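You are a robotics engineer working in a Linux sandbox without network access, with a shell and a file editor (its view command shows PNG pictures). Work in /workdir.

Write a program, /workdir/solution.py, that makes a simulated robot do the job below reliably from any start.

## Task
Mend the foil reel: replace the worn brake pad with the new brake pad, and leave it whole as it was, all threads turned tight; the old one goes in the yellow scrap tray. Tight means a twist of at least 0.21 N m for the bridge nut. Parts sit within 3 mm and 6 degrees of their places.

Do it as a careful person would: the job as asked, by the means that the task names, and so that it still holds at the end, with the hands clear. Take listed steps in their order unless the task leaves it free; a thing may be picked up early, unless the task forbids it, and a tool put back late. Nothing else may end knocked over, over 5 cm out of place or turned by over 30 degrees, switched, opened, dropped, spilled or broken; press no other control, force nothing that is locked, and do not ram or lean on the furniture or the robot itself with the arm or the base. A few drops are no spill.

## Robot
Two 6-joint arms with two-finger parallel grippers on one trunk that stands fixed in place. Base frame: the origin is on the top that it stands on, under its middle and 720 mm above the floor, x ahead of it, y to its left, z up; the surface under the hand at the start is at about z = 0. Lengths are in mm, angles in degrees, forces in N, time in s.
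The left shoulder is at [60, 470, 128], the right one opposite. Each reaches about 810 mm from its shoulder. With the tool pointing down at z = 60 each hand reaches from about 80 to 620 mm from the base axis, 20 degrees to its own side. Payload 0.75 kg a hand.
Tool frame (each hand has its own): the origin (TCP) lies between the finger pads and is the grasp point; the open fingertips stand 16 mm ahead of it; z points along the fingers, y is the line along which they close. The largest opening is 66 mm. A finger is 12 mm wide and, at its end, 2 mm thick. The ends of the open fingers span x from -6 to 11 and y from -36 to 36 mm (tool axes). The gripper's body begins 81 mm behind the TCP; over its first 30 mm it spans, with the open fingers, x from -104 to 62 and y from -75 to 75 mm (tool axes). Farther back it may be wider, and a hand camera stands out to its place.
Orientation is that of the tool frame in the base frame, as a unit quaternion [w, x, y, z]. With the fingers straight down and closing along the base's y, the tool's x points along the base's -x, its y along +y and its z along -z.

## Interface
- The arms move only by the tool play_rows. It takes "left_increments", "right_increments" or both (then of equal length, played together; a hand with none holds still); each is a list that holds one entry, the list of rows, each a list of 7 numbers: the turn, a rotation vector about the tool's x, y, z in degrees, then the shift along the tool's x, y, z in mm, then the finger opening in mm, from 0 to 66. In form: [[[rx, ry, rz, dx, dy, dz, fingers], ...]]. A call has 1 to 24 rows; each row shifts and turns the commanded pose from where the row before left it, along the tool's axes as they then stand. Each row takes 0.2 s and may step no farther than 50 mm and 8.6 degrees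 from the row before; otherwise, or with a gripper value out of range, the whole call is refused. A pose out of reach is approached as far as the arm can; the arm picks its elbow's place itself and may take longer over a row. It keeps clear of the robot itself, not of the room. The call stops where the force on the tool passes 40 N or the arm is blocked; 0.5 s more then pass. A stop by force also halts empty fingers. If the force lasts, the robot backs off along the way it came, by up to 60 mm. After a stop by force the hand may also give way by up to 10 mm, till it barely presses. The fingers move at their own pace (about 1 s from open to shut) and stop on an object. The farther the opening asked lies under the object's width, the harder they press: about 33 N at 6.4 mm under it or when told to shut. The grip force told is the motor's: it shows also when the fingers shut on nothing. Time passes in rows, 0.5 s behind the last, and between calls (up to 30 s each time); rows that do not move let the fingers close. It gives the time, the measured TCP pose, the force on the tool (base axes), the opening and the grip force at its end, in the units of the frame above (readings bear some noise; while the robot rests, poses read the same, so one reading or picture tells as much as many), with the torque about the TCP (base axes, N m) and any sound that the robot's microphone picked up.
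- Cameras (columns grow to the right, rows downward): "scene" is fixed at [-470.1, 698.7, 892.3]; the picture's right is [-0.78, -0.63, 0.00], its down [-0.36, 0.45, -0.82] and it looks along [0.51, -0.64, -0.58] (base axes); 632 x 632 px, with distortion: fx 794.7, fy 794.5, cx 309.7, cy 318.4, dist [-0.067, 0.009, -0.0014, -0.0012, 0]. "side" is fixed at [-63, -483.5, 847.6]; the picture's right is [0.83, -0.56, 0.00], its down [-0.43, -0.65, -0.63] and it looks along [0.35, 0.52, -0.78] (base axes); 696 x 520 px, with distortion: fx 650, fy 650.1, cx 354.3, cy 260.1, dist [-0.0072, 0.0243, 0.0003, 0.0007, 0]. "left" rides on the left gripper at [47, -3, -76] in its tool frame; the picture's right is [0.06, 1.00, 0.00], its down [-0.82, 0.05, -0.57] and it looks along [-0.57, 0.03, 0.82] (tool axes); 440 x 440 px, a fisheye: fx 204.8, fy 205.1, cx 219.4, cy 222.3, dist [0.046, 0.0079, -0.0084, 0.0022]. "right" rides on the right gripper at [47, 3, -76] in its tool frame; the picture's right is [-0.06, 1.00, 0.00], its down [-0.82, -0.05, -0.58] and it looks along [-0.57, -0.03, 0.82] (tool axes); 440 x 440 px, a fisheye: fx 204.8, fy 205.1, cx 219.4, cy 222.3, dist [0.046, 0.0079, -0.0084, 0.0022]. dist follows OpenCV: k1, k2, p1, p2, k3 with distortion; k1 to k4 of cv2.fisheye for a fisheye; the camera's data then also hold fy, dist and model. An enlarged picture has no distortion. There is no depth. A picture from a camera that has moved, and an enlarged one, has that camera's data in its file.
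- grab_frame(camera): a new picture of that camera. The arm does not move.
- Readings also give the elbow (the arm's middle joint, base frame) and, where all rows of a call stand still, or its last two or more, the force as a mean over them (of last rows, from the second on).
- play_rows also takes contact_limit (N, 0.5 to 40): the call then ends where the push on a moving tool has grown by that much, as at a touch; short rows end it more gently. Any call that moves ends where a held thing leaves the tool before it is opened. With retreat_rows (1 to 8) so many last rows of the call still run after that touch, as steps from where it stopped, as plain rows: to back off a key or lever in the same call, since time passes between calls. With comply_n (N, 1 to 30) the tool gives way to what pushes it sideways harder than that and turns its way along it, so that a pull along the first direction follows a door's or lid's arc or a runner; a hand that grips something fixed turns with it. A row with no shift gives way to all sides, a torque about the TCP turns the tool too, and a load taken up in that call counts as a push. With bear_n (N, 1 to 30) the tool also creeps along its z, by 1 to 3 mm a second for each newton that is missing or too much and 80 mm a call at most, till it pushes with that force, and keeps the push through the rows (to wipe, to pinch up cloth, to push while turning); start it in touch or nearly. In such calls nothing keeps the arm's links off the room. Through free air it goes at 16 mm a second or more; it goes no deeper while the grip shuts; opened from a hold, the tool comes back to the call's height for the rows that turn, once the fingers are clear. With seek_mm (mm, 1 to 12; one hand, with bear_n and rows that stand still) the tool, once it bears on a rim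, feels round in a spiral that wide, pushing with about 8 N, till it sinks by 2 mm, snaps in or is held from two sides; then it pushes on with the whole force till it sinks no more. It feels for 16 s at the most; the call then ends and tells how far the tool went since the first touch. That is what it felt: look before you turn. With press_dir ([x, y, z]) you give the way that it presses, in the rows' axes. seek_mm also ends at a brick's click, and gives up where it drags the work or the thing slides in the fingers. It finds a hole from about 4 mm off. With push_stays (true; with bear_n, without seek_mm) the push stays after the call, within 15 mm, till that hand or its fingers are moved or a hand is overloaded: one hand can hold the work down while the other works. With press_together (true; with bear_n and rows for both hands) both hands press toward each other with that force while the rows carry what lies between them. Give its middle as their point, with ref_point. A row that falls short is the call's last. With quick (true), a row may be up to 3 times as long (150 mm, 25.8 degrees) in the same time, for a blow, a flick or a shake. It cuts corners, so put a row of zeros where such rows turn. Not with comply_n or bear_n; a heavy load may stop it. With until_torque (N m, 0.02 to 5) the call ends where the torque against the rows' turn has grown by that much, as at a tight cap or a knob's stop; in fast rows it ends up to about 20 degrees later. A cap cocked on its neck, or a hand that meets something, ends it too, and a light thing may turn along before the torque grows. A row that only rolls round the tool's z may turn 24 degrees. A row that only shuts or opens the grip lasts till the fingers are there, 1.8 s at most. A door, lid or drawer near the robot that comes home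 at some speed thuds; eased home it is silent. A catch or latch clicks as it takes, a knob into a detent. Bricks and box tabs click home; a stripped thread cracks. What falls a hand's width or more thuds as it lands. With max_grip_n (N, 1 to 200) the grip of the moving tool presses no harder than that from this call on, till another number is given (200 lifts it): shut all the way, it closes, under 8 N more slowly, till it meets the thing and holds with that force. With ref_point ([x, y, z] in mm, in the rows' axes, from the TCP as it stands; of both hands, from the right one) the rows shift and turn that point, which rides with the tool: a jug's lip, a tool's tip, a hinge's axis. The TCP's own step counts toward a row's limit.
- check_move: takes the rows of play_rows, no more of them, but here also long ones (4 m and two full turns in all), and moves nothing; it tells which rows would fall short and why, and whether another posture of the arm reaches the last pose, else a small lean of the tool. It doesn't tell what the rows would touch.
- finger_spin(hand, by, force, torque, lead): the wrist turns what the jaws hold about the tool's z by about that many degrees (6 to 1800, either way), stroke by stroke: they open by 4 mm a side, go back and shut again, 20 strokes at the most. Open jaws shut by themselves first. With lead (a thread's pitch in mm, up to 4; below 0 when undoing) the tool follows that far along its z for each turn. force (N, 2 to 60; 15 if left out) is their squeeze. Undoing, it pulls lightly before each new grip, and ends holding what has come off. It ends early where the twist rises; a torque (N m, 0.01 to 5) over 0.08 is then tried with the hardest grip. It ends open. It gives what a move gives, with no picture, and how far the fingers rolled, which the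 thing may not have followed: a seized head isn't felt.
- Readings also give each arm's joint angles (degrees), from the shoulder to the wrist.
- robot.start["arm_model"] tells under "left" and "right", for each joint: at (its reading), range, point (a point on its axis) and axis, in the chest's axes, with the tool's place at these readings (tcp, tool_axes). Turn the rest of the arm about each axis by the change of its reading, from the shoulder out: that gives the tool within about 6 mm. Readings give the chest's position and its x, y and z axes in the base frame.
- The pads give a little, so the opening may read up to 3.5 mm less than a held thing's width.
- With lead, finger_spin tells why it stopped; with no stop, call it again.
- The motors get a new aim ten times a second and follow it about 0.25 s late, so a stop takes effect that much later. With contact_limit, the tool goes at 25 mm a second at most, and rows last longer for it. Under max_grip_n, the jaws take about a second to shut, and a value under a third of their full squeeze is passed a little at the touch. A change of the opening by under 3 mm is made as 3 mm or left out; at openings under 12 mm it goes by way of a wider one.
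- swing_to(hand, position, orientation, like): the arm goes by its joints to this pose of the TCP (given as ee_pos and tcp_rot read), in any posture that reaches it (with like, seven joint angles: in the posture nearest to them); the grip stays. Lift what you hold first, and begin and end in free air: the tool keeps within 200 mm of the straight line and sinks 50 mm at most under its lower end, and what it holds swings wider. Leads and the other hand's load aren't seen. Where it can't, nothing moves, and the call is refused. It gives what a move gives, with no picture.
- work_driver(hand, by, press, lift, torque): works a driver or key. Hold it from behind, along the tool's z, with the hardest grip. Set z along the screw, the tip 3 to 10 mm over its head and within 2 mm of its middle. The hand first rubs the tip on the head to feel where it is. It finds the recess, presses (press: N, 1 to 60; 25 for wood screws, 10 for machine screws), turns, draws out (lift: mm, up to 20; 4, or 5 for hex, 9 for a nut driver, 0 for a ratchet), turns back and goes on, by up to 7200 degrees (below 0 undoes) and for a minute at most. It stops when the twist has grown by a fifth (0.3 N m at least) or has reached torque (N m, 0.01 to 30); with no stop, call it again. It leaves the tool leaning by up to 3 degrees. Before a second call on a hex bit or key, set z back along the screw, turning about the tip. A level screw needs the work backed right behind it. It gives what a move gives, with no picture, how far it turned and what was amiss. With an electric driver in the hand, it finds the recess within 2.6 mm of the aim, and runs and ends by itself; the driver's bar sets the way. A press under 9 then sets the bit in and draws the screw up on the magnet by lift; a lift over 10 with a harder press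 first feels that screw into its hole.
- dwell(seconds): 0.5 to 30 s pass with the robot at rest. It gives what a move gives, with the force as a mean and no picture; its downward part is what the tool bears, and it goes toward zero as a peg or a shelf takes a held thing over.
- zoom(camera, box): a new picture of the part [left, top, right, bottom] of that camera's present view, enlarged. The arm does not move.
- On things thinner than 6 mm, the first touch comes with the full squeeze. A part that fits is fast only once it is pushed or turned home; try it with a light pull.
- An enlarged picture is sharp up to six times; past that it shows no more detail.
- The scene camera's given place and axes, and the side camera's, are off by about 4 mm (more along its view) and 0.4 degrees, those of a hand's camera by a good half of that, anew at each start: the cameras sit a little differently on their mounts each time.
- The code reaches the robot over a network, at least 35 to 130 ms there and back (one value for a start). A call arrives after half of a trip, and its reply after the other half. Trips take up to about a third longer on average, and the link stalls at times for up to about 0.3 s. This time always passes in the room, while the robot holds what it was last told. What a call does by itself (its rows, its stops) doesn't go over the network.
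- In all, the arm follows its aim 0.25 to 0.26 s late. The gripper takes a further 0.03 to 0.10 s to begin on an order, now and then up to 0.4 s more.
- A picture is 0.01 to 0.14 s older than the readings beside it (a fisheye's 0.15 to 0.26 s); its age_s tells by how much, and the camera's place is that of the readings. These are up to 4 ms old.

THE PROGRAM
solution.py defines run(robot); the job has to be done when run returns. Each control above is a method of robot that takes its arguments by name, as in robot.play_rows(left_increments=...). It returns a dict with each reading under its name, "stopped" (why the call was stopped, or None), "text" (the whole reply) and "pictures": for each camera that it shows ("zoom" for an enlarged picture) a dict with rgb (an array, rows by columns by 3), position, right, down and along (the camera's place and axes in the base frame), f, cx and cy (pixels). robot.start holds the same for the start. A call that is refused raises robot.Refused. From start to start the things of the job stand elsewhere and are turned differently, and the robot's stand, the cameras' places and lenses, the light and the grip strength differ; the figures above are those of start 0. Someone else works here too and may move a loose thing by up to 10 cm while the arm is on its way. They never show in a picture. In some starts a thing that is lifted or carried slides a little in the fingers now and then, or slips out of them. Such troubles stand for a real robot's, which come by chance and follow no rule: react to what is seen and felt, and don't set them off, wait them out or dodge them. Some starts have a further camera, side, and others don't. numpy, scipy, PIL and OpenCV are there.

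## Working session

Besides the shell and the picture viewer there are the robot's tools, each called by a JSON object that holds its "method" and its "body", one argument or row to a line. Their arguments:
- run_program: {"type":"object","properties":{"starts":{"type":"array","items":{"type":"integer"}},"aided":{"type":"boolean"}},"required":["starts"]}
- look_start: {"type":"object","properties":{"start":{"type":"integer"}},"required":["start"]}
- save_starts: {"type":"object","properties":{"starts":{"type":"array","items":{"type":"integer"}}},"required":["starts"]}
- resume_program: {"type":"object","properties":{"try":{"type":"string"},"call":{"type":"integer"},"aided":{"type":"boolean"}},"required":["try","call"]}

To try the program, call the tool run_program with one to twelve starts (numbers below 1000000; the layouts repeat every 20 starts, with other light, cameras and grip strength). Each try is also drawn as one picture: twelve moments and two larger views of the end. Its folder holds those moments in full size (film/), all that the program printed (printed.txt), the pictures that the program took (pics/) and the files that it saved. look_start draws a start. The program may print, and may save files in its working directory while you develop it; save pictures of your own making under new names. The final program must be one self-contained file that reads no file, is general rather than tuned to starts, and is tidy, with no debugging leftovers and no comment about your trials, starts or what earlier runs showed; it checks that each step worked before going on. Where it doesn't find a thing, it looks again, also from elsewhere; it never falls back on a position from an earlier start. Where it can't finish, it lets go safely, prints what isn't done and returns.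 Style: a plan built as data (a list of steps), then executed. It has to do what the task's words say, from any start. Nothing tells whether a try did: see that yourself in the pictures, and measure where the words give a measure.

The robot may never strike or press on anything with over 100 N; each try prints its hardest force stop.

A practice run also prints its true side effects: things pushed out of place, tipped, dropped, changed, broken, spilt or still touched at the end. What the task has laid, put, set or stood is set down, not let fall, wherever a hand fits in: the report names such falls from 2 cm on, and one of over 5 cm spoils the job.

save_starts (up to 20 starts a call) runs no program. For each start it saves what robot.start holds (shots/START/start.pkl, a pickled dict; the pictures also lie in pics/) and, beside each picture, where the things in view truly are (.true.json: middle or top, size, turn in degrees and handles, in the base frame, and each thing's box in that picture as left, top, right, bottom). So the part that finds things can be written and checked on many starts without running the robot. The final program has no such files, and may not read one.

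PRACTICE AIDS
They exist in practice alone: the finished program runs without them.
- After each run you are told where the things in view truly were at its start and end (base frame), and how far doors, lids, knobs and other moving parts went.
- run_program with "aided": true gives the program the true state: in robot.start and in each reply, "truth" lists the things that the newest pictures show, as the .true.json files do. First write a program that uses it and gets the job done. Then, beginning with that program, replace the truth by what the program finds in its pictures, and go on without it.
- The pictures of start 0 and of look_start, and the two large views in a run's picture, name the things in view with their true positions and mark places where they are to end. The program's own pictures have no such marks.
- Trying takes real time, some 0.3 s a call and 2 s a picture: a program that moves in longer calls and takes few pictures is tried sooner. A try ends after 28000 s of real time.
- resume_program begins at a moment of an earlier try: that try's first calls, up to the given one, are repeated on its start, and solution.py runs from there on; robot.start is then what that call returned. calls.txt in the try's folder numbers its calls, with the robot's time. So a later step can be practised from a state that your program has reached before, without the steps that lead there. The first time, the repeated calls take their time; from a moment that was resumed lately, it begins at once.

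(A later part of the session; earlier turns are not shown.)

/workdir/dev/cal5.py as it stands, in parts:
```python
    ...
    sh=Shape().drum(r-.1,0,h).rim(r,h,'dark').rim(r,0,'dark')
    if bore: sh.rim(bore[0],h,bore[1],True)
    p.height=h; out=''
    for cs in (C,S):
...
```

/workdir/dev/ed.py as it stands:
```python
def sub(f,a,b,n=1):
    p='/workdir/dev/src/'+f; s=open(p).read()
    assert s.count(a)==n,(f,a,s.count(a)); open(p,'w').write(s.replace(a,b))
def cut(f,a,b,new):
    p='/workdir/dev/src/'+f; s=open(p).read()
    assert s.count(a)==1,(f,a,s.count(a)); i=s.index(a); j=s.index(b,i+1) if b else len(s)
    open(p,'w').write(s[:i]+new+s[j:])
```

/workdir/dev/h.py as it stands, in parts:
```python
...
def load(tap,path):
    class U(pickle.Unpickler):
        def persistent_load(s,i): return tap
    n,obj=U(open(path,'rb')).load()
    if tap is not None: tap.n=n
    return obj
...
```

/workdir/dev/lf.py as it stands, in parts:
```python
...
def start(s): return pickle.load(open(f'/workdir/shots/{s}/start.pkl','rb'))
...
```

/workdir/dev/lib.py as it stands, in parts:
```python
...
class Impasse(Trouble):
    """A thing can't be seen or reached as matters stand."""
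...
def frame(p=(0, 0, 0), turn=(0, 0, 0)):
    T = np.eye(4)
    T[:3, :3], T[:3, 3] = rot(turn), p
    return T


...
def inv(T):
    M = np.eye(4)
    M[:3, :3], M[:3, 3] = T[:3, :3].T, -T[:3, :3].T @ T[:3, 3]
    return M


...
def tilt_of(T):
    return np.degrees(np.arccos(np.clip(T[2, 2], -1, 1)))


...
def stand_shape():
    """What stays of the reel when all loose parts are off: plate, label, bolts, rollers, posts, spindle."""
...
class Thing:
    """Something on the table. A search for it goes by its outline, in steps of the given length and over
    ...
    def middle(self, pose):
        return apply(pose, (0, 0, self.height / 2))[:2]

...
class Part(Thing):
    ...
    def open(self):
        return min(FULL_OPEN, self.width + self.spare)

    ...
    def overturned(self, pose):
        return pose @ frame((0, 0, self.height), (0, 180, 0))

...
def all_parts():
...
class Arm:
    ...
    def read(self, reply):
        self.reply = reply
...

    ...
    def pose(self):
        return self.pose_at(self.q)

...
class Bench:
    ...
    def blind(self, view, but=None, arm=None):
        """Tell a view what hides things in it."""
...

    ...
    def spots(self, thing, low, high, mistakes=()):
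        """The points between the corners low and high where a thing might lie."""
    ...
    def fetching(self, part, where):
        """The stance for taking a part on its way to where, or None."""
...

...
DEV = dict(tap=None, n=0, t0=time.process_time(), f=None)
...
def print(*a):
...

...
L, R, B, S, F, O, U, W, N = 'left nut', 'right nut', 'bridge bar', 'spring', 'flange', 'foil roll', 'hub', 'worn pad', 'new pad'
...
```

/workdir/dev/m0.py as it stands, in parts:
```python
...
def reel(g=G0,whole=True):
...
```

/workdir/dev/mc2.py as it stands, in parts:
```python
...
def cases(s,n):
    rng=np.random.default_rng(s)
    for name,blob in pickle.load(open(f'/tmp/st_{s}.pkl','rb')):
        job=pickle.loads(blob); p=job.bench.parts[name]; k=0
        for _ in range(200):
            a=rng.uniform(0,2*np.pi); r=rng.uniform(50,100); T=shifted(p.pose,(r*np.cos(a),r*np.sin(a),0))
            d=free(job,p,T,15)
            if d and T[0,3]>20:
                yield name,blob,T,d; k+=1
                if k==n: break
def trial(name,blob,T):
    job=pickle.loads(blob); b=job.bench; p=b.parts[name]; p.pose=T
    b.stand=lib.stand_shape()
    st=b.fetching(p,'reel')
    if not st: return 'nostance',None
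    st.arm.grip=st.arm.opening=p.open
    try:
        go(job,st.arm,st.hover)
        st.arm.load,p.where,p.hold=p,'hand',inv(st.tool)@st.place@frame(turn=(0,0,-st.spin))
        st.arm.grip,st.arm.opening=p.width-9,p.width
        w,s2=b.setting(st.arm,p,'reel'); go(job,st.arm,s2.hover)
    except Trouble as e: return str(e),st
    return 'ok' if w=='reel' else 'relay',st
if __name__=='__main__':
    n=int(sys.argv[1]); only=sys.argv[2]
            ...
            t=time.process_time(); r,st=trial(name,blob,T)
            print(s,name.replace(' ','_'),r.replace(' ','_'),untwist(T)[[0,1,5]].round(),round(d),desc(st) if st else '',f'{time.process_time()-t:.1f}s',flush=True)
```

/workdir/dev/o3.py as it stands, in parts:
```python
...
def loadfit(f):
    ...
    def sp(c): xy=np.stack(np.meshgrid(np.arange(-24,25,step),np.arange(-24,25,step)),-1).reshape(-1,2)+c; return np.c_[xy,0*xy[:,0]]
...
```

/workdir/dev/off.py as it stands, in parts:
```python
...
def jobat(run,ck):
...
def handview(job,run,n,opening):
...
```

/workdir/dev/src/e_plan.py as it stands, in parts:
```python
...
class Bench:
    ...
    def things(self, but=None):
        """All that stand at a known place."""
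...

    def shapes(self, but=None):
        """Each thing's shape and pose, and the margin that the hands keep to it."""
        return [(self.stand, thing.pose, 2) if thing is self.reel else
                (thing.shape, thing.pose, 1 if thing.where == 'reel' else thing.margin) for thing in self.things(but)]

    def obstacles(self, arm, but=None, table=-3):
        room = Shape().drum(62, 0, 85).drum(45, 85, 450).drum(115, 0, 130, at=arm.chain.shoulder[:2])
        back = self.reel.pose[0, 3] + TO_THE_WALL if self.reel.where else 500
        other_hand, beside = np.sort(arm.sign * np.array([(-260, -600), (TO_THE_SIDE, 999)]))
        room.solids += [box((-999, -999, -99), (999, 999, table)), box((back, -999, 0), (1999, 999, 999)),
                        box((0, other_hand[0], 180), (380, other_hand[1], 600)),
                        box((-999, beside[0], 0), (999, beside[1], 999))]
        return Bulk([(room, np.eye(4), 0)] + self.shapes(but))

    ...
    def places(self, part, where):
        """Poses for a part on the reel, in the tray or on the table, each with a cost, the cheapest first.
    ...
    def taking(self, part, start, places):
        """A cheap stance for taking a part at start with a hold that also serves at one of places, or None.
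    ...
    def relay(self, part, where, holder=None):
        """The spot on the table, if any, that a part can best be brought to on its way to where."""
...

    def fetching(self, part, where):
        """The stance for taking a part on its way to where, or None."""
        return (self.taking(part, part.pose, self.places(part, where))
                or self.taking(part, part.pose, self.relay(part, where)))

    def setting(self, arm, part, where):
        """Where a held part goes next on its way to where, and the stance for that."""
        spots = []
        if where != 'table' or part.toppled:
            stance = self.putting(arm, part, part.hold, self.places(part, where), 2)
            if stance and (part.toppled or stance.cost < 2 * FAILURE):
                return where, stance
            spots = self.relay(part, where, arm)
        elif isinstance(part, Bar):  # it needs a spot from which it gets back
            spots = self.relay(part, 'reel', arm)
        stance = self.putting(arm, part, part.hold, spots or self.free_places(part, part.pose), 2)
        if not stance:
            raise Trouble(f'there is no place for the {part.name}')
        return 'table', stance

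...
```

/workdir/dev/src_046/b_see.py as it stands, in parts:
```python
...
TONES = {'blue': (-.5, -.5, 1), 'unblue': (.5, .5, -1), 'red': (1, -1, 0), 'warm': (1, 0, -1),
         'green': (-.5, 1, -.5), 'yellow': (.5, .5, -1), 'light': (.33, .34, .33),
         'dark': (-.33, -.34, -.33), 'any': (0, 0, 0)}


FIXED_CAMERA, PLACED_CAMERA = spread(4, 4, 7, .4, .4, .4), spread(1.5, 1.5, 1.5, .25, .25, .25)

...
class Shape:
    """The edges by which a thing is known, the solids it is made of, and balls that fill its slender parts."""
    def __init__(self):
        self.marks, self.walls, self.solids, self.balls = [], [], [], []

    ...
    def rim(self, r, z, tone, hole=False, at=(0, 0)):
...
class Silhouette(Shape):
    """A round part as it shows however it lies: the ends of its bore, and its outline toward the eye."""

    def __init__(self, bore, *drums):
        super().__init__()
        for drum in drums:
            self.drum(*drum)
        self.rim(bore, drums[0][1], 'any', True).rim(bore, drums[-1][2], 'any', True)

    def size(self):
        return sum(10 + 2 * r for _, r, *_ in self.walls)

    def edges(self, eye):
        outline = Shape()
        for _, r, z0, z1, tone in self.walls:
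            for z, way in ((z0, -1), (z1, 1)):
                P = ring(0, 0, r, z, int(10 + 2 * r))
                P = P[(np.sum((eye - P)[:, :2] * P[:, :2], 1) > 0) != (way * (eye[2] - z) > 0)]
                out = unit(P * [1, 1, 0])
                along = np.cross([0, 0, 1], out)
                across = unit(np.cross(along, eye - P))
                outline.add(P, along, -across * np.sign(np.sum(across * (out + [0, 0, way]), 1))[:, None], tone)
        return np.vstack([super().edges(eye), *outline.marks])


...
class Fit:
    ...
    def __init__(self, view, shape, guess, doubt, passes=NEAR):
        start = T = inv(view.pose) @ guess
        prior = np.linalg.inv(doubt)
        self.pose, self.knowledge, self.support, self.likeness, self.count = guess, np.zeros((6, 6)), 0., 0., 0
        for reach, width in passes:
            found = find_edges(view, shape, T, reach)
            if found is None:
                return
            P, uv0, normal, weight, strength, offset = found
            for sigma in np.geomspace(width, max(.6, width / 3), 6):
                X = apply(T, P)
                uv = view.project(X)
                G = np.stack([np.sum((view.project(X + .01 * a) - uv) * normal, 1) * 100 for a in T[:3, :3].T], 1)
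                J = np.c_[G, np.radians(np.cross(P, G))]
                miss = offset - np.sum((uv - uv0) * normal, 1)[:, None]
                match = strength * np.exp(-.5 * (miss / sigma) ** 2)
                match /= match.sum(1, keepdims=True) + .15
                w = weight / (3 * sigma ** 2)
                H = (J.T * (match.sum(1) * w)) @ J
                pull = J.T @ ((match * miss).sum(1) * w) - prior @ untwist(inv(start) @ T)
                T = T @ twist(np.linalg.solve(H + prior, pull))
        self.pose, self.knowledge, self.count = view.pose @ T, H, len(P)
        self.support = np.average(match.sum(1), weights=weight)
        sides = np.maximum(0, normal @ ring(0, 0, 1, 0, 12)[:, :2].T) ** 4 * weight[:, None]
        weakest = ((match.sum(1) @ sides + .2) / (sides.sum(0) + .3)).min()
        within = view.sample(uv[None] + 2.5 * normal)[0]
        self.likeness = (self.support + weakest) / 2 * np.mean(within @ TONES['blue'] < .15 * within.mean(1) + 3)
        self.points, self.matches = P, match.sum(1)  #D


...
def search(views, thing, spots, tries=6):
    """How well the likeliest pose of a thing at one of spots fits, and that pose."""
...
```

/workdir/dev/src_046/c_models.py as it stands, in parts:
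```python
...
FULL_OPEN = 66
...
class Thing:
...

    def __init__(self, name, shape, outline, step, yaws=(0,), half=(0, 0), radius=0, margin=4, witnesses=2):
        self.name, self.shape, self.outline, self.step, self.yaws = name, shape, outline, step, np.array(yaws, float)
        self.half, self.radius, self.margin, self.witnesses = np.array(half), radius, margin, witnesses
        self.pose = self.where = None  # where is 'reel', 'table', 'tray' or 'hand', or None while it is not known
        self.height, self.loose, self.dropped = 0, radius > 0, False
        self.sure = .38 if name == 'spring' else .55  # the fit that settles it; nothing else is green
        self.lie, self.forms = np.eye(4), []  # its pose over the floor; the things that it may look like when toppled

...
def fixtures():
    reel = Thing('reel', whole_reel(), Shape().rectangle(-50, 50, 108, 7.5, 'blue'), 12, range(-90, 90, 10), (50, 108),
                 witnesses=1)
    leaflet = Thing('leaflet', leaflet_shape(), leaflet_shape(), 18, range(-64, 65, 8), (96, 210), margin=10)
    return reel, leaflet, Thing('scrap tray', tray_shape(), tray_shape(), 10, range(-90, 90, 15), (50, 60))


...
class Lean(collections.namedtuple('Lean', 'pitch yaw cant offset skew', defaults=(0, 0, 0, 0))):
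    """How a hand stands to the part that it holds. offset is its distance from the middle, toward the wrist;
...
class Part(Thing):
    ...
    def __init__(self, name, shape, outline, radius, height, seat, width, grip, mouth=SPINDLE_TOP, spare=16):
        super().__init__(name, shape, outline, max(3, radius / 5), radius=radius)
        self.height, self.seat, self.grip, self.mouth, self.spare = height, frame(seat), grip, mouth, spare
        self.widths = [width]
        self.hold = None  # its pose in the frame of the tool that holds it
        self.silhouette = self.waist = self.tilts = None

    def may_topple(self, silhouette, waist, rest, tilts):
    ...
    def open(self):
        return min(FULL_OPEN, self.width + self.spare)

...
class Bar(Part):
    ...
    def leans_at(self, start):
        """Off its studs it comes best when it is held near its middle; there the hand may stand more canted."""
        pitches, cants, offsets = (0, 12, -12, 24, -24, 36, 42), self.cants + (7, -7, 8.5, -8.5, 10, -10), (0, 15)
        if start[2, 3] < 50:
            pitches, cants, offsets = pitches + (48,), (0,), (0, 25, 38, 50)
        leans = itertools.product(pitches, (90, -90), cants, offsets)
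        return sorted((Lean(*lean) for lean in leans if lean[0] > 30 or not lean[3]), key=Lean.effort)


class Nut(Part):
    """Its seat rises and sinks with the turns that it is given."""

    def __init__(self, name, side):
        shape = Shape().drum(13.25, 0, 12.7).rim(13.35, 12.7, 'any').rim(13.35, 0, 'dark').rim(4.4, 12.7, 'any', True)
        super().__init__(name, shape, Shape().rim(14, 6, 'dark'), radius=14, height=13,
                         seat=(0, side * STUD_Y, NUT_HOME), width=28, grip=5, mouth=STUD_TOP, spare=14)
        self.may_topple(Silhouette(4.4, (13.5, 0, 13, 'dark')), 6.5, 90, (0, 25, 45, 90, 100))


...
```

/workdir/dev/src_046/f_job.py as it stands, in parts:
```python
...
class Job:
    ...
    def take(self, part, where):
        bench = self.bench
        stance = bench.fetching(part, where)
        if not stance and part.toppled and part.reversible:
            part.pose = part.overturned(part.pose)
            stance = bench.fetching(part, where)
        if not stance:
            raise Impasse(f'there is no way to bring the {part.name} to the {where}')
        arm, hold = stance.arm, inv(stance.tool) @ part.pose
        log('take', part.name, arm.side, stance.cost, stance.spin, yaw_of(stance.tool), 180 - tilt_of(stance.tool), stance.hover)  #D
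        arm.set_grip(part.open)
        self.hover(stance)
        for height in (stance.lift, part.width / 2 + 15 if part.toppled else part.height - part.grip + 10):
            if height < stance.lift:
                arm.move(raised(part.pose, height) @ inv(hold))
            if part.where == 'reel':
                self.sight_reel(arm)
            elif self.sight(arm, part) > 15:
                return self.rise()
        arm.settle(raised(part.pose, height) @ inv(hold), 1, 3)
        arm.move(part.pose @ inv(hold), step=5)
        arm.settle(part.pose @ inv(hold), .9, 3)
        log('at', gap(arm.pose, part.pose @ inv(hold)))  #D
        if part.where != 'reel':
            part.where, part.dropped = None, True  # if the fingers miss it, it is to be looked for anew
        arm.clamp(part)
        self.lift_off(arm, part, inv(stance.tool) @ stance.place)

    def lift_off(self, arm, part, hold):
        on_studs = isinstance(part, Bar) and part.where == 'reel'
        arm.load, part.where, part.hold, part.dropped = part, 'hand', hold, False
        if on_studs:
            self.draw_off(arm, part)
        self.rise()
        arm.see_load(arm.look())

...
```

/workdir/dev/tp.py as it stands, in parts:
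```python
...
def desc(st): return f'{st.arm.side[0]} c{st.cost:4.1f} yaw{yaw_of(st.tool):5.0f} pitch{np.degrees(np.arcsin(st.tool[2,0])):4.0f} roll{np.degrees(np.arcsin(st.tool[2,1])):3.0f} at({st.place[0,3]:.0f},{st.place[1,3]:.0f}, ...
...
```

View /workdir/pics/m.png

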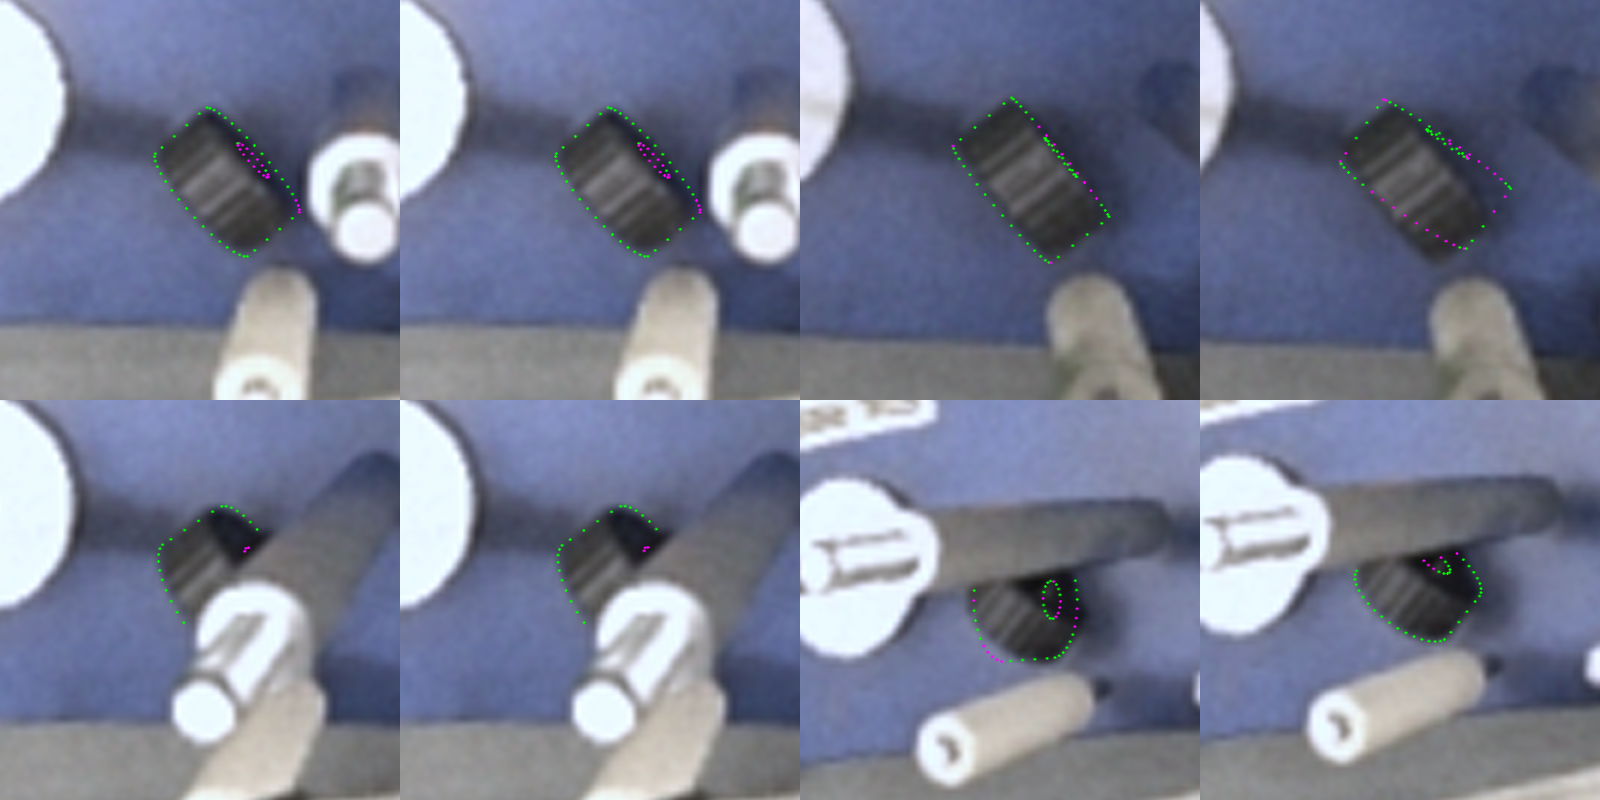

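```bash
cd /workdir/dev; cat > mc4.py <<'E'
from mc2 import *
import matplotlib
E
cat > mc4.py <<'E'
from mc2 import *
def platecases(s,name,n,lying):
    blob=pickle.load(open(f'/tmp/st_{s}.pkl','rb'))[0][1]
    rng=np.random.default_rng(s); k=0
    while k<n:
        job=pickle.loads(blob); b=job.bench; b.stand=lib.stand_shape(); b.parts={n:fresh(p) for n,p in b.parts.items()}; p=b.parts[name]
        x,y,a=rng.uniform((-45,-103,0),(45,103,360))
        r=p.radius-3*lying
        if min(np.hypot(x,abs(y)-80)-7,np.hypot(x-38,abs(y)-66)-3,np.hypot(x,y)-23)<r: continue
        p.pose=b.reel.pose@frame((x,y,10),(0,0,a))@(p.lying(90) if lying else np.eye(4)); p.where='astray'; p.dropped=True
        k+=1; yield job,p,(x,y,a%180)
def fresh(old):
    new=lib.all_parts()[old.name]; new.pose,new.where,new.seat=old.pose,old.where,old.seat; return new
if __name__=='__main__':
  name=sys.argv[1].replace('_',' ')
  for s in map(int,sys.argv[2:]):
    for lying in (0,1):
        for job,p,c in platecases(s,name,6,lying):
            t=time.process_time(); b=job.bench; st=b.fetching(p,'table')
            if not st and lying: p.pose=p.overturned(p.pose); st=b.fetching(p,'table')
            print(s,name.replace(' ','_'),lying,'ok' if st else 'none',np.round(c),desc(st) if st else '',f'{time.process_time()-t:.1f}s',flush=True)
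E
(timeout 200 python mc4.py left_nut 0 1 5 6 8 9 12 14 > /tmp/a.txt & timeout 200 python mc4.py spring 0 1 5 6 8 9 12 14 > /tmp/b.txt; wait); cat /tmp/a.txt /tmp/b.txt | awk '{print $2,$3,$4}' | sort | uniq -c; head -40 /tmp/a.txt; grep -h "left the tool\|left the fingers" ../runs/04[0-6]_*/log.txt ../runs/04[0-6]_*/printed.txt 2>/dev/null | sed 's/^#[0-9]* PRINT //' | cut -c1-90 | sort | uniq -c
```

```text
      3 left_nut 0 none
      9 left_nut 0 ok
      4 left_nut 1 none
      5 left_nut 1 ok
      5 spring 0 none
      7 spring 0 ok
      2 spring 1 none
      4 spring 1 ok
0 left_nut 0 ok [ 12. -47.  15.] r c27.7 yaw  165 pitch -45 roll  0 at(292,-97,15) 0.5s
0 left_nut 0 ok [-44.  65. 149.] l c 5.9 yaw  159 pitch   8 roll  0 at(236,15,-31) 0.1s
0 left_nut 0 none [10. 47. 16.]  9.3s
0 left_nut 0 ok [ 32. -96.  83.] r c15.2 yaw  123 pitch -14 roll  0 at(312,-146,-97) 0.4s
0 left_nut 0 ok [-29.  75.  15.] l c 8.8 yaw    5 pitch  -8 roll  0 at(251,25,-165) 0.7s
0 left_nut 0 ok [-34.  35.  53.] l c 8.6 yaw    3 pitch  -8 roll  0 at(246,-15,-127) 0.8s
0 left_nut 1 none [ 12. -47.  15.]  22.6s
0 left_nut 1 ok [-44.  65. 149.] l c19.0 yaw  169 pitch   0 roll -0 at(231,18,-31) 44.3s
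0 left_nut 1 none [10. 47. 16.]  21.2s
0 left_nut 1 ok [ 32. -96.  83.] r c29.1 yaw  -97 pitch  40 roll  0 at(313,-140,-97) 1.8s
0 left_nut 1 ok [-29.  75.  15.] l c29.4 yaw   15 pitch -14 roll  0 at(257,26,-165) 1.2s
0 left_nut 1 ok [-34.  35.  53.] r c50.0 yaw -147 pitch  26 roll -0 at(250,-10,-127) 2.0s
1 left_nut 0 ok [ 40. -39. 152.] l c15.0 yaw  -88 pitch   0 roll  0 at(220,11,152) 0.3s
1 left_nut 0 none [-43.  52.  14.]  4.6s
1 left_nut 0 ok [-15.  59. 109.] l c30.8 yaw -101 pitch -45 roll  0 at(165,109,109) 0.4s
1 left_nut 0 none [-27. -49.  90.]  3.5s
1 left_nut 0 ok [42. 46. 15.] l c16.7 yaw  -95 pitch   8 roll  0 at(222,96,-165) 0.4s
1 left_nut 0 ok [-20. -70. 169.] r c42.0 yaw  119 pitch -52 roll  0 at(160,-20,-11) 0.5s
1 left_nut 1 ok [ 40. -39. 152.] l c31.6 yaw  -98 pitch  -0 roll -0 at(226,8,152) 37.2s
1 left_nut 1 none [ 29. -19.  18.]  22.4s
1 left_nut 1 none [-43.  52.  14.]  14.9s
      1 bring bridge bar reel: the left arm was stopped in row 7 (left hand): the held thing left 
      2 bring bridge bar table: the left arm was stopped in row 23 (left hand): the held thing lef
      2 bring foil roll reel: the left arm was stopped in row 10 (left hand): the held thing left 
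      2 bring foil roll table: the left arm was stopped in row 14 (left hand): the held thing left
      2 bring foil roll table: the right arm was stopped in row 5 (right hand): the held thing lef
      2 bring hub reel: the left arm was stopped in row 7 (left hand): the held thing left the too
      2 bring hub reel: the left arm was stopped in row 9 (left hand): the held thing left the too
      1 bring hub table: the left arm was stopped in row 16 (left hand): the held thing left the t
      2 bring hub table: the left arm was stopped in row 5 (left hand): the held thing left the to
      2 bring hub table: the left arm was stopped in row 8 (left hand): the held thing left the to
      1 bring left nut reel: the left arm was stopped in row 7 (left hand): the held thing left th
      1 bring left nut table: the left arm was stopped in row 5 (left hand): the held thing left t
      2 bring right nut reel: the right arm was stopped in row 6 (right hand): the held thing left
      2 bring right nut reel: the right arm was stopped in row 8 (right hand): the held thing left
      1 bring spring table: the left arm was stopped in row 6 (left hand): the held thing left the
      2 bring worn pad tray: the right arm was stopped in row 11 (right hand): the held thing left
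      2 take_off left nut: the left arm was stopped in row 6 (left hand): the held thing left the 
      6 take_off right nut: the right arm was stopped in row 6 (right hand): the held thing left t
      2 toss left nut 20 45 180 10: the left arm was stopped in row 9 (left hand): the held thing 
```

```bash
cd /workdir/dev; cat o6.py; cat o2.py | head -30; grep -n "def keep" -A14 tail.py head.py 2>/dev/null; ls ../runs/046_start405/fits | head; for r in ../runs/04[3-6]_*; do n=$(ls $r/fits 2>/dev/null | grep -c "keep\|search"); [ $n -gt 0 ] && echo -n "$r:$n "; done
```

```text
from o5 import *
def inner(view,shape,T,d=2.):
    E=shape.edges(apply(inv(T),view.pose[:3,3]))
    c=view.sample(view.pixels(apply(T,E[:,:3]+d*E[:,6:9]))[None])[0]
    return (c@TONES['blue'])/(c.mean(1)+20), c.mean(1)/np.median(view.rgb[100:300,100:340].mean(2))
def say(v,F,T):
    bl,lum=inner(v,F.shape,T); return f'b{np.mean(bl>.15):.2f}/{np.mean(bl>.25):.2f} l{np.percentile(lum,50):.1f}/{np.percentile(lum,85):.1f}'
if sys.argv[1]=='false':
  files=sorted(glob.glob('/workdir/runs/044_*/fits/00[0-3]*_learn.pkl'))
  for f in files[int(sys.argv[2])::int(sys.argv[3])]:
    a,v,pose=loadfit(f); s=int(f.split('start')[1][:3])%20
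    job=tp.setup(s); b=job.bench; b.reel.pose=frame((*LAY[s],0))
    for p in b.parts.values():
        if p.where=='reel': p.pose=b.seat(p)
    v.pose=b.reel.pose@inv(pose)@v.pose; v.doubt=PLACED_CAMERA; p=b.parts['left nut']; p.dropped=True; c=np.array(LAY[s],float); b.blind(v,None); sp=b.spots(p,c-(70,120),c+(70,120))
    for F in (p,p.forms[0]):
        q,T=search([v],F,sp)
        if q>.48: sys.stdout.write(f'{f[18:]} {q:.2f}@{(p.middle(T)-c).round().astype(int)} {say(v,F,T)}\n'); sys.stdout.flush(); im=np.clip(v.rgb,0,255).astype(np.uint8).copy(); uv=v.pixels(apply(T,F.shape.edges(apply(inv(T),v.pose[:3,3]))[:,:3])); u0=uv.mean(0).astype(int); im=cv2.resize(cv2.copyMakeBorder(im,50,50,50,50,0)[u0[1]:u0[1]+100,u0[0]:u0[0]+100],None,fx=3,fy=3,interpolation=cv2.INTER_CUBIC); [cv2.circle(im,tuple(int(x) for x in (u-u0+50.5)*3),1,(0,255,0),-1) for u in uv]; cv2.putText(im,f'{q:.2f}',(4,20),0,.7,(255,255,0),2); cv2.imwrite(f'/tmp/fp_{q:.3f}.png',im[:,:,::-1])
else:
  parts=all_parts()
  for f in sorted(glob.glob('/workdir/runs/04[14]_*/fits/*_sight.pkl'))[::3]:
    a,v,pose=loadfit(f)
    if 'nut' in a[1]:
        p=parts[a[1]]; p.pose=pose; F=p.forms[0] if p.toppled else p
        sys.stdout.write(f'{say(v,F,pose)}; ')
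from o1 import *
import glob,pickle
def lying(sil,h,tilt):
    T=frame(turn=(0,tilt,0))@frame((0,0,-h/2))
    low=min(apply(T,[[s*r,0,z]])[0,2] for _,r,z0,z1,_ in sil.walls for z in (z0,z1) for s in (-1,1))
    return raised(T,-low)
def form(sil,h,tilt,step=3):
    t=Thing('f',sil,sil,step,(0,) if tilt%180==0 else range(0,180,15)); t.lie=lying(sil,h,tilt); return t
if __name__=='__main__':
  sil=Silhouette(4.4,(13.5,0,13,'dark')); F=[form(sil,13,0),form(sil,13,90)]
  reel=frame((230,50,0)); ims=[]
  for n in '591_left 594_left 596_left 598_left 600_left 606_left 608_left 610_left 622_left 628_left 632_left 634_left'.split():
    v=View(pic('042_start231',n)); v.blinds=v.own_blinds=moved(finger_solids(42),inv(MOUNTS['left']))
    v.doubt=spread(8,8,8,3,3,3)
    f=max((Fit(v,stand_shape(),shifted(reel,(x,y,0)),v.doubt_at(reel),WIDE) for x in (0,-15,15) for y in (0,-15,15)),key=lambda f:f.support)
    v.pose=reel@inv(f.pose)@v.pose; v.doubt=PLACED_CAMERA
    xy=np.stack(np.meshgrid(np.arange(215,275,3),np.arange(230,290,3)),-1).reshape(-1,2); sp=np.c_[xy,0*xy[:,0]]
    t=time.time(); q,p=search([v],F[0],sp); q2,p2=search([v],F[1],sp)
    print(n,f'{f.support:.2f}',f.count,f'up {q:.2f}',untwist(p)[:3],f'side {q2:.2f}',apply(p2,[0,0,6.5]),p2[:3,2],time.time()-t)
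    g=Fit(v,sil,p2,spread(1,1,1,.1,.1,.1),FINE)
    im=H.draw(v,[g],6); u=(v.pixels(apply(p2,[[0,0,6.5]]))[0]*6).astype(int); ims.append(im[max(0,u[1]-180):u[1]+180,max(0,u[0]-180):u[0]+180])
  H.montage(ims,4,'/workdir/pics/m.png')
tail.py:40:def keep(thing, views):
tail.py-41-    pass
tail.py-42-
tail.py-43-_print = print
tail.py-44-def print(*a):
tail.py-45-    _print(*a); log('PRINT', *a)
tail.py-46-
tail.py-47-def run(robot):
tail.py-48-    robot = DEV['tap'] = H.Tap(robot); DEV['f'] = open('log.txt', 'w')
tail.py-49-    first, job = 0, None
tail.py-50-    if RESUME:
tail.py-51-        first, job = H.load(robot, RESUME)
tail.py-52-    exec(PATCH)
tail.py-53-    job = job or Job(robot)
tail.py-54-    PLAN = scenario()
0011_learn.jpg
0011_learn.pkl
0013_learn.jpg
0013_learn.pkl
0015_learn.jpg
0015_learn.pkl
0018_learn.jpg
0018_learn.pkl
0020_learn.jpg
0020_learn.pkl
```

```bash
cd /workdir/dev; python - <<'E'
from ed import *
sub('b_see.py',"< .15 * within.mean(1) + 3)","< .15 * within.mean(1) + TINT[0])")
sub('b_see.py',"FIXED_CAMERA, PLACED_CAMERA =","TINT = [3]\nFIXED_CAMERA, PLACED_CAMERA =")
E
python build.py lib; cat > o16.py <<'E'
from off import *
from builtins import print
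import re
DEV['echo']=0
def variant(k):
    lib.TINT[0]=3 if k=='A' else 12
    lib.TONES['black']=(-.33,-.34,-.33) if k in 'AB' else (-.15,-.25,-.6)
    sil=Silhouette(4.4,(13.5,0,13,'black'))
    if k in 'DE': sil.marks=[]; sil.marks=[np.zeros((0,12))]
    F=Thing('n',sil,sil,3,range(0,180,20 if k!='E' else 12),radius=14); F.lie=all_parts()['left nut'].lying(90); return F
KS='ABCDE'
def score(v,spots): return [round(float(search([v],variant(k),spots)[0]),2) for k in KS]
if sys.argv[1]=='pos':
    for run,ck,name,ns,xy,op in (('046_start405',9,'left nut','413_left 427_left 416_left 443_left',(295,108),59),('045_start333',2,'right nut','178_right 181_right 184_right 186_right',(170,-70),19)):
        job=jobat(run,ck); b=job.bench; sp=b.parts[name]; sp.where=None; sp.dropped=True; xy=np.array(xy,float); sp.pose=frame((*xy,0))
        for n in ns.split():
            v=b.blind(handview(job,run,n,op),sp); print(run,n,score(v,b.spots(sp,xy-25,xy+25)),flush=True)
    parts=all_parts()
    for f in sorted(glob.glob('/workdir/runs/04[3-6]_*/fits/*_sight.pkl')):
        a,v,pose=loadfit(f)
        if 'nut' in a[1] and tilt_of(pose)>60 and tilt_of(pose)<120 and pose[2,3]<30:
            c=parts['left nut'].middle(pose); xy=np.stack(np.meshgrid(np.arange(-24,25,3),np.arange(-24,25,3)),-1).reshape(-1,2)+c
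            print(f[14:],round(v.pose[2,3]),score(v,np.c_[xy,0*xy[:,0]+(10 if pose[2,3]>19 else 0)]),flush=True)
else:
    rng=np.random.default_rng(1)
    for s in range(400,412):
        run=f'046_start{s}'; txt=open(f'/workdir/runs/{run}/checkpoints.txt').read(); ck={int(a):int(c) for a,c in re.findall(r'(\d+) call (\d+)',txt)}
        for k in (2,8,13):
            if k+1 not in ck or s==405: continue
            fs=[f for f in sorted(glob.glob(f'/workdir/runs/{run}/fits/*_learn.pkl')) if int(os.path.basename(f)[:4])>ck[k]]
            a,v,pose=loadfit(fs[0]); job=jobat(run,k); b=job.bench; sp=b.parts['left nut']; sp.dropped=True
            v.pose=b.reel.pose@inv(pose)@v.pose; v.doubt=PLACED_CAMERA; b.blind(v,None); c=b.reel.pose[:2,3]
            print(run,k,score(v,b.spots(sp,c-(80,130),c+(80,130))),flush=True)
E
(timeout 250 python o16.py pos > /tmp/a.txt & timeout 250 python o16.py neg > /tmp/b.txt; wait); cat /tmp/a.txt /tmp/b.txt
```

```text
046_start405 413_left [0.43, 0.56, 0.61, 0.81, 0.75]
046_start405 427_left [0.26, 0.34, 0.59, 0.63, 0.63]
046_start405 416_left [0.27, 0.47, 0.48, 0.75, 0.75]
046_start405 443_left [0.56, 0.72, 0.72, 0.76, 0.7]
045_start333 178_right [0.42, 0.44, 0.43, 0.51, 0.59]
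045_start333 181_right [0.4, 0.4, 0.4, 0.33, 0.33]
045_start333 184_right [0.35, 0.35, 0.35, 0.35, 0.35]
045_start333 186_right [0.31, 0.34, 0.31, 0.23, 0.29]
044_start300/fits/0118_sight.pkl 158 [0.81, 0.81, 0.81, 0.81, 0.81]
044_start300/fits/0120_sight.pkl 129 [0.73, 0.73, 0.73, 0.7, 0.7]
044_start300/fits/0237_sight.pkl 157 [0.79, 0.79, 0.79, 0.79, 0.79]
044_start300/fits/0239_sight.pkl 130 [0.77, 0.77, 0.78, 0.76, 0.74]
044_start308/fits/0115_sight.pkl 155 [0.66, 0.66, 0.66, 0.8, 0.8]
044_start308/fits/0117_sight.pkl 128 [0.79, 0.79, 0.79, 0.78, 0.78]
044_start308/fits/0216_sight.pkl 156 [0.76, 0.76, 0.76, 0.79, 0.79]
044_start308/fits/0218_sight.pkl 127 [0.75, 0.75, 0.75, 0.77, 0.77]
044_start311/fits/0115_sight.pkl 131 [0.78, 0.78, 0.78, 0.8, 0.81]
044_start311/fits/0117_sight.pkl 100 [0.76, 0.76, 0.76, 0.77, 0.78]
044_start311/fits/0223_sight.pkl 165 [0.73, 0.73, 0.73, 0.81, 0.81]
044_start311/fits/0225_sight.pkl 138 [0.7, 0.7, 0.7, 0.75, 0.75]
044_start314/fits/0108_sight.pkl 148 [0.52, 0.52, 0.52, 0.6, 0.6]
044_start314/fits/0110_sight.pkl 119 [0.61, 0.61, 0.61, 0.6, 0.6]
044_start314/fits/0136_sight.pkl 162 [0.68, 0.68, 0.68, 0.76, 0.76]
044_start314/fits/0138_sight.pkl 136 [0.66, 0.66, 0.65, 0.67, 0.66]
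044_start314/fits/0245_sight.pkl 154 [0.74, 0.74, 0.74, 0.8, 0.8]
044_start314/fits/0247_sight.pkl 122 [0.8, 0.8, 0.8, 0.8, 0.8]
045_start331/fits/0680_sight.pkl 163 [0.75, 0.75, 0.75, 0.76, 0.76]
045_start331/fits/0682_sight.pkl 133 [0.74, 0.74, 0.74, 0.74, 0.74]
046_start410/fits/0715_sight.pkl 127 [0.78, 0.78, 0.78, 0.8, 0.8]
046_start410/fits/0717_sight.pkl 99 [0.78, 0.78, 0.78, 0.8, 0.8]
046_start410/fits/0817_sight.pkl 129 [0.77, 0.77, 0.77, 0.81, 0.81]
046_start410/fits/0819_sight.pkl 100 [0.77, 0.77, 0.77, 0.8, 0.77]
046_start400 2 [0.21, 0.21, 0.25, 0.27, 0.3]
046_start400 8 [0.32, 0.32, 0.35, 0.3, 0.29]
046_start400 13 [0.36, 0.36, 0.33, 0.23, 0.39]
046_start401 2 [0.37, 0.4, 0.37, 0.37, 0.34]
046_start401 8 [0.19, 0.23, 0.25, 0.31, 0.33]
046_start401 13 [0.43, 0.43, 0.41, 0.33, 0.28]
046_start402 2 [0.33, 0.33, 0.37, 0.4, 0.4]
046_start402 8 [0.32, 0.38, 0.4, 0.37, 0.36]
046_start402 13 [0.34, 0.34, 0.33, 0.41, 0.44]
046_start403 2 [0.29, 0.3, 0.31, 0.23, 0.22]
046_start403 8 [0.22, 0.22, 0.22, 0.3, 0.31]
046_start403 13 [0.4, 0.4, 0.37, 0.46, 0.31]
046_start404 2 [0.17, 0.18, 0.23, 0.3, 0.31]
046_start404 8 [0.2, 0.23, 0.26, 0.21, 0.22]
046_start404 13 [0.43, 0.43, 0.43, 0.42, 0.4]
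046_start406 2 [0.36, 0.38, 0.39, 0.35, 0.31]
046_start406 8 [0.15, 0.16, 0.25, 0.25, 0.22]
046_start406 13 [0.41, 0.44, 0.38, 0.32, 0.3]
046_start407 2 [0.02, 0.06, 0.07, 0.09, 0.11]
046_start407 8 [0.24, 0.26, 0.25, 0.33, 0.34]
046_start407 13 [0.39, 0.39, 0.4, 0.37, 0.35]
046_start408 2 [0.2, 0.26, 0.37, 0.33, 0.32]
046_start408 8 [0.14, 0.2, 0.21, 0.22, 0.23]
046_start408 13 [0.34, 0.36, 0.36, 0.31, 0.32]
046_start409 2 [0.32, 0.32, 0.34, 0.37, 0.33]
046_start409 8 [0.15, 0.15, 0.16, 0.25, 0.25]
046_start409 13 [0.3, 0.3, 0.33, 0.42, 0.34]
046_start410 2 [0.32, 0.35, 0.35, 0.35, 0.35]
046_start410 8 [0.24, 0.24, 0.28, 0.11, 0.12]
046_start410 13 [0.37, 0.37, 0.37, 0.35, 0.31]
046_start411 2 [0.2, 0.21, 0.36, 0.29, 0.45]
046_start411 8 [0.28, 0.32, 0.26, 0.28, 0.32]
046_start411 13 [0.41, 0.48, 0.48, 0.39, 0.41]
```

```bash
cd /workdir/dev; python - <<'E'
from ed import *
sub('b_see.py',"< .15 * within.mean(1) + TINT[0])","< .15 * within.mean(1) + 12)")
sub('b_see.py',"TINT = [3]\nFIXED_CAMERA","FIXED_CAMERA")
sub('b_see.py',"'dark': (-.33, -.34, -.33), 'any'","'dark': (-.33, -.34, -.33), 'black': (-.15, -.25, -.6), 'any'")
sub('b_see.py',"self.marks, self.walls, self.solids, self.balls = [], [], [], []","self.marks, self.walls, self.solids, self.balls = [np.zeros((0, 12))], [], [], []")
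sub('b_see.py',"the ends of its bore, and its outline toward the eye.","its outline toward the eye, and the ends of a bore that shows.")
sub('b_see.py',"        self.rim(bore, drums[0][1], 'any', True).rim","        if bore:\n            self.rim(bore, drums[0][1], 'any', True).rim")
sub('c_models.py',"Silhouette(4.4, (13.5, 0, 13, 'dark'))","Silhouette(None, (13.5, 0, 13, 'black'))")
sub('c_models.py',".rim(13.35, 0, 'dark').rim(4.4",".rim(13.35, 0, 'black').rim(4.4")
sub('c_models.py',"Shape().rim(14, 6, 'dark')","Shape().rim(14, 6, 'black')")
cut('c_models.py',"        pitches, cants, offsets = (0, 12, -12","class Nut(Part)",'''        pitches, cants = (0, 12, -12, 24, -24, 36, 42), self.cants + (7, -7, 8.5, -8.5, 10, -10)
        if start[2, 3] < 50:
            leans = itertools.product(pitches + (48,), (90, -90), (0, 6, -6), (0, 25, 38, 50))
        else:
            leans = [lean for lean in itertools.product(pitches, (90, -90), cants, (0, 15)) if lean[0] > 30 or not lean[3]]
        return sorted((Lean(*lean) for lean in leans), key=Lean.effort)


''')
E
python build.py lib; cat > o17.py <<'E'
from off import *
from builtins import print
parts=all_parts(); p=parts['left nut']; R=[]
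for f in sorted(glob.glob('/workdir/runs/04[56]_*/fits/*_sight.pkl'))[int(sys.argv[1])::2]:
    a,v,pose=loadfit(f)
    if 'nut' in a[1] and tilt_of(pose)<20 and pose[2,3]<30:
        c=pose[:2,3]; xy=np.stack(np.meshgrid(np.arange(-24,25,3),np.arange(-24,25,3)),-1).reshape(-1,2)+c; sp=np.c_[xy,0*xy[:,0]]
        R.append([search([v],F,sp)[0] for F in (p,p.forms[0])])
        if R[-1][0]<.7 or R[-1][1]>R[-1][0]-.1: print(f[14:],np.round(R[-1],2),flush=True)
print(len(R),np.percentile(R,[5,50,95],axis=0))
E
(timeout 100 python o17.py 0 > /tmp/a.txt & timeout 100 python o17.py 1 > /tmp/b.txt; wait); cat /tmp/a.txt /tmp/b.txt
```

```text
045_start320/fits/0148_sight.pkl [0.59 0.37]
045_start336/fits/0076_sight.pkl [0.69 0.3 ]
046_start403/fits/0483_sight.pkl [0.68 0.32]
046_start405/fits/0214_sight.pkl [0.64 0.35]
046_start408/fits/0577_sight.pkl [0.68 0.3 ]
046_start409/fits/0148_sight.pkl [0.69 0.4 ]
046_start409/fits/0608_sight.pkl [0.69 0.31]
046_start410/fits/0488_sight.pkl [0.63 0.49]
046_start410/fits/0567_sight.pkl [0.63 0.36]
046_start410/fits/0637_sight.pkl [0.61 0.38]
046_start410/fits/0737_sight.pkl [0.66 0.32]
046_start410/fits/0845_sight.pkl [0.66 0.36]
43 [[0.63 0.28]
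 [0.73 0.32]
 [0.77 0.41]]
046_start400/fits/0532_sight.pkl [0.68 0.36]
046_start401/fits/0208_sight.pkl [0.7  0.36]
046_start404/fits/0457_sight.pkl [0.66 0.5 ]
046_start407/fits/0510_sight.pkl [0.68 0.39]
046_start410/fits/0565_sight.pkl [0.6  0.38]
046_start410/fits/0635_sight.pkl [0.66 0.38]
046_start410/fits/0735_sight.pkl [0.53 0.43]
046_start410/fits/0843_sight.pkl [0.67 0.37]
046_start411/fits/0481_sight.pkl [0.68 0.44]
41 [[0.66 0.28]
 [0.74 0.36]
 [0.76 0.44]]
```

```bash
cd /workdir/dev; python - <<'E'
from ed import *
cut('e_plan.py',"    def fetching(self, part, where):","    def setting(",'''    def fetching(self, part, where):
        """The stance for taking a part on its way to where. If room is short, the hand makes do with less."""
        poses = [part.pose, part.overturned(part.pose)] if part.toppled and part.reversible else [part.pose]
        for cramped, pose in itertools.product((False, True), poses):
            part.pose, part.cramped = pose, cramped
            stance = self.taking(part, pose, self.places(part, where))
            via = None if stance else self.relay(part, where)
            stance = self.taking(part, pose, via) if via else stance
            if stance:
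                return stance
        raise Impasse(f'there is no way to bring the {part.name} to the {where}')

''')
cut('e_plan.py',"    def shapes(self, but=None):","    def obstacles(",'''    def margin(self, thing):
        """The distance that the hands keep to a thing."""
        if thing is self.leaflet:
            return 2 if any(part.cramped for part in self.parts.values()) else 10
        return 2 if thing is self.reel else 1 if thing.where == 'reel' else 4

    def shapes(self, but=None):
        return [(self.stand if thing is self.reel else thing.shape, thing.pose, self.margin(thing))
                for thing in self.things(but)]

''')
sub('c_models.py',"radius=0, margin=4, witnesses=2):","radius=0, witnesses=2):")
sub('c_models.py',"self.half, self.radius, self.margin, self.witnesses = np.array(half), radius, margin, witnesses","self.half, self.radius, self.witnesses = np.array(half), radius, witnesses")
sub('c_models.py',"(96, 210), margin=10)","(96, 210))")
sub('c_models.py',"        self.hold = None  # its pose in the frame of the tool that holds it\n","        self.hold = None  # its pose in the frame of the tool that holds it\n        self.cramped = False  # whether there is little room for taking it where it lies\n")
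sub('c_models.py',"return min(FULL_OPEN, self.width + self.spare)","return min(FULL_OPEN, self.width + (8 if self.cramped else self.spare))")
cut('f_job.py',"        bench = self.bench\n        stance = bench.fetching(part, where)","        arm, hold = stance.arm","        stance = self.bench.fetching(part, where)\n")
sub('f_job.py',"arm.load, part.where, part.hold, part.dropped = part, 'hand', hold, False","arm.load, part.where, part.hold, part.dropped, part.cramped = part, 'hand', hold, False, False")
cut('c_models.py',"        pitches, cants = (0, 12, -12","class Nut(Part)",'''        pitches, cants = (0, 12, -12, 24, -24, 36, 42), self.cants + (7, -7, 8.5, -8.5, 10, -10)
        if start[2, 3] < 50:
            leans = itertools.product(pitches + (48,), (90, -90), (0, 6, -6), (0, 25, 38, 50))
        else:
            leans = [*itertools.product(pitches, (90, -90), cants), *itertools.product((36, 42), (90, -90), cants, [15])]
        return sorted((Lean(*lean) for lean in leans), key=Lean.effort)


''')
E
grep -n "bench\.\b" src/f_job.py | sed -n 1,0p; sed -n '/def take(self/,/def lift_off/p' src/f_job.py | grep -n "bench"; awk 'length>120 && !/#D$/' src/*.py; python build.py lib
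python - <<'E'
import re
s=open('/workdir/dev/mc2.py').read()
s=s.replace("""    st=b.fetching(p,'reel')
    if not st: return 'nostance',None""","""    for q in b.parts.values(): q.cramped=False
    try: st=b.fetching(p,'reel')
    except Impasse: return 'nostance',None""").replace("        st.arm.grip,st.arm.opening=p.width-9,p.width","        st.arm.grip,st.arm.opening=p.width-9,p.width; p.cramped=False")
open('/workdir/dev/mc2.py','w').write(s)
E
(timeout 200 python mc2.py 4 bar 2 1 7 15 > /tmp/a.txt & timeout 200 python tp.py 2 19 > /tmp/b.txt; wait); cat /tmp/a.txt; grep "bar\|total\|FAIL" /tmp/b.txt
```

```text
109:            mover.run_joints(self.bench.way(mover, goal))
2:        stance = self.bench.fetching(part, where)
            leans = [*itertools.product(pitches, (90, -90), cants), *itertools.product((36, 42), (90, -90), cants, [15])]
2 bridge_bar ok [268.  68.   0.] 18 l c32.8 yaw   90 pitch  42 roll  0 at(268,68,-0) 5.5s
2 bridge_bar ok [229. -59.   0.] 34 r c32.5 yaw  -90 pitch  42 roll  0 at(229,-59,0) 1.1s
2 bridge_bar ok [249. -36.   0.] 37 r c39.5 yaw  -90 pitch  36 roll  0 at(249,-36,0) 1.5s
2 bridge_bar ok [267. -41.   0.] 19 l c61.6 yaw   90 pitch  36 roll -6 at(268,-41,0) 5.7s
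1 bridge_bar ok [427. 288.  60.] 26 l c31.6 yaw  -30 pitch -12 roll -6 at(426,288,60) 2.6s
1 bridge_bar ok [353. 387.  60.] 85 l c 4.2 yaw  -30 pitch   0 roll  0 at(353,387,60) 0.7s
1 bridge_bar ok [379. 285.  60.] 17 l c11.3 yaw  -30 pitch -24 roll  0 at(379,285,60) 0.8s
1 bridge_bar ok [360. 371.  60.] 75 l c 4.2 yaw  -30 pitch   0 roll  0 at(360,371,60) 0.9s
7 bridge_bar ok [315. 332. -90.] 61 l c 4.3 yaw -180 pitch   0 roll  0 at(315,332,-90) 0.3s
7 bridge_bar ok [420. 288. -90.] 69 l c12.6 yaw -180 pitch   0 roll  0 at(420,288,-90) 0.8s
7 bridge_bar ok [329. 243. -90.] 25 l c 8.7 yaw -180 pitch   0 roll  0 at(329,243,-90) 0.4s
7 bridge_bar relay [418. 241. -90.] 22 l c33.2 yaw -180 pitch  42 roll  0 at(418,241,-90) 5.0s
15 bridge_bar ok [350. 379. -30.] 56 l c19.6 yaw   60 pitch  42 roll  0 at(350,379,-30) 1.6s
15 bridge_bar ok [297. 448. -30.] 87 l c36.0 yaw -120 pitch -24 roll  0 at(297,448,-30) 1.7s
15 bridge_bar ok [276. 440. -30.] 72 l c33.8 yaw   60 pitch  24 roll  0 at(276,440,-30) 1.6s
15 bridge_bar ok [276. 445. -30.] 69 l c34.3 yaw   60 pitch  24 roll  0 at(276,445,-30) 2.0s
 2 bring bridge bar table     take l c47.5 yaw   90 pitch  42 roll  4 at(130,-0,0) r30 (42, 90, -4, 15, 0) | put l c 0.4 yaw   90 pitch  42 roll  0 at(240,20,-0) r12 cant0 q0 58.1 17.8s
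 2 bring bridge bar reel      take l c32.7 yaw   90 pitch  42 roll  0 at(240,20,-0) r19 (42, 90, 0, 25, 0) | put l c15.6 yaw   90 pitch  42 roll  4 at(130,0,-0) r10 cant4 q0 74.8 1.4s
2 total 35s
19 bring bridge bar table     take l c47.5 yaw   90 pitch  42 roll  4 at(130,-0,0) r36 (42, 90, -4, 15, 0) | put l c 0.1 yaw  -60 pitch  42 roll  0 at(360,300,-150) r41 cant-0 q0 39.1 15.7s
19 bring bridge bar reel      take l c32.4 yaw  -60 pitch  42 roll  0 at(360,300,-150) r29 (42, 90, 0, 25, 0) | put l c15.6 yaw   90 pitch  42 roll  4 at(130,0,-0) r38 cant4 q0 74.8 2.9s
19 total 35s
```

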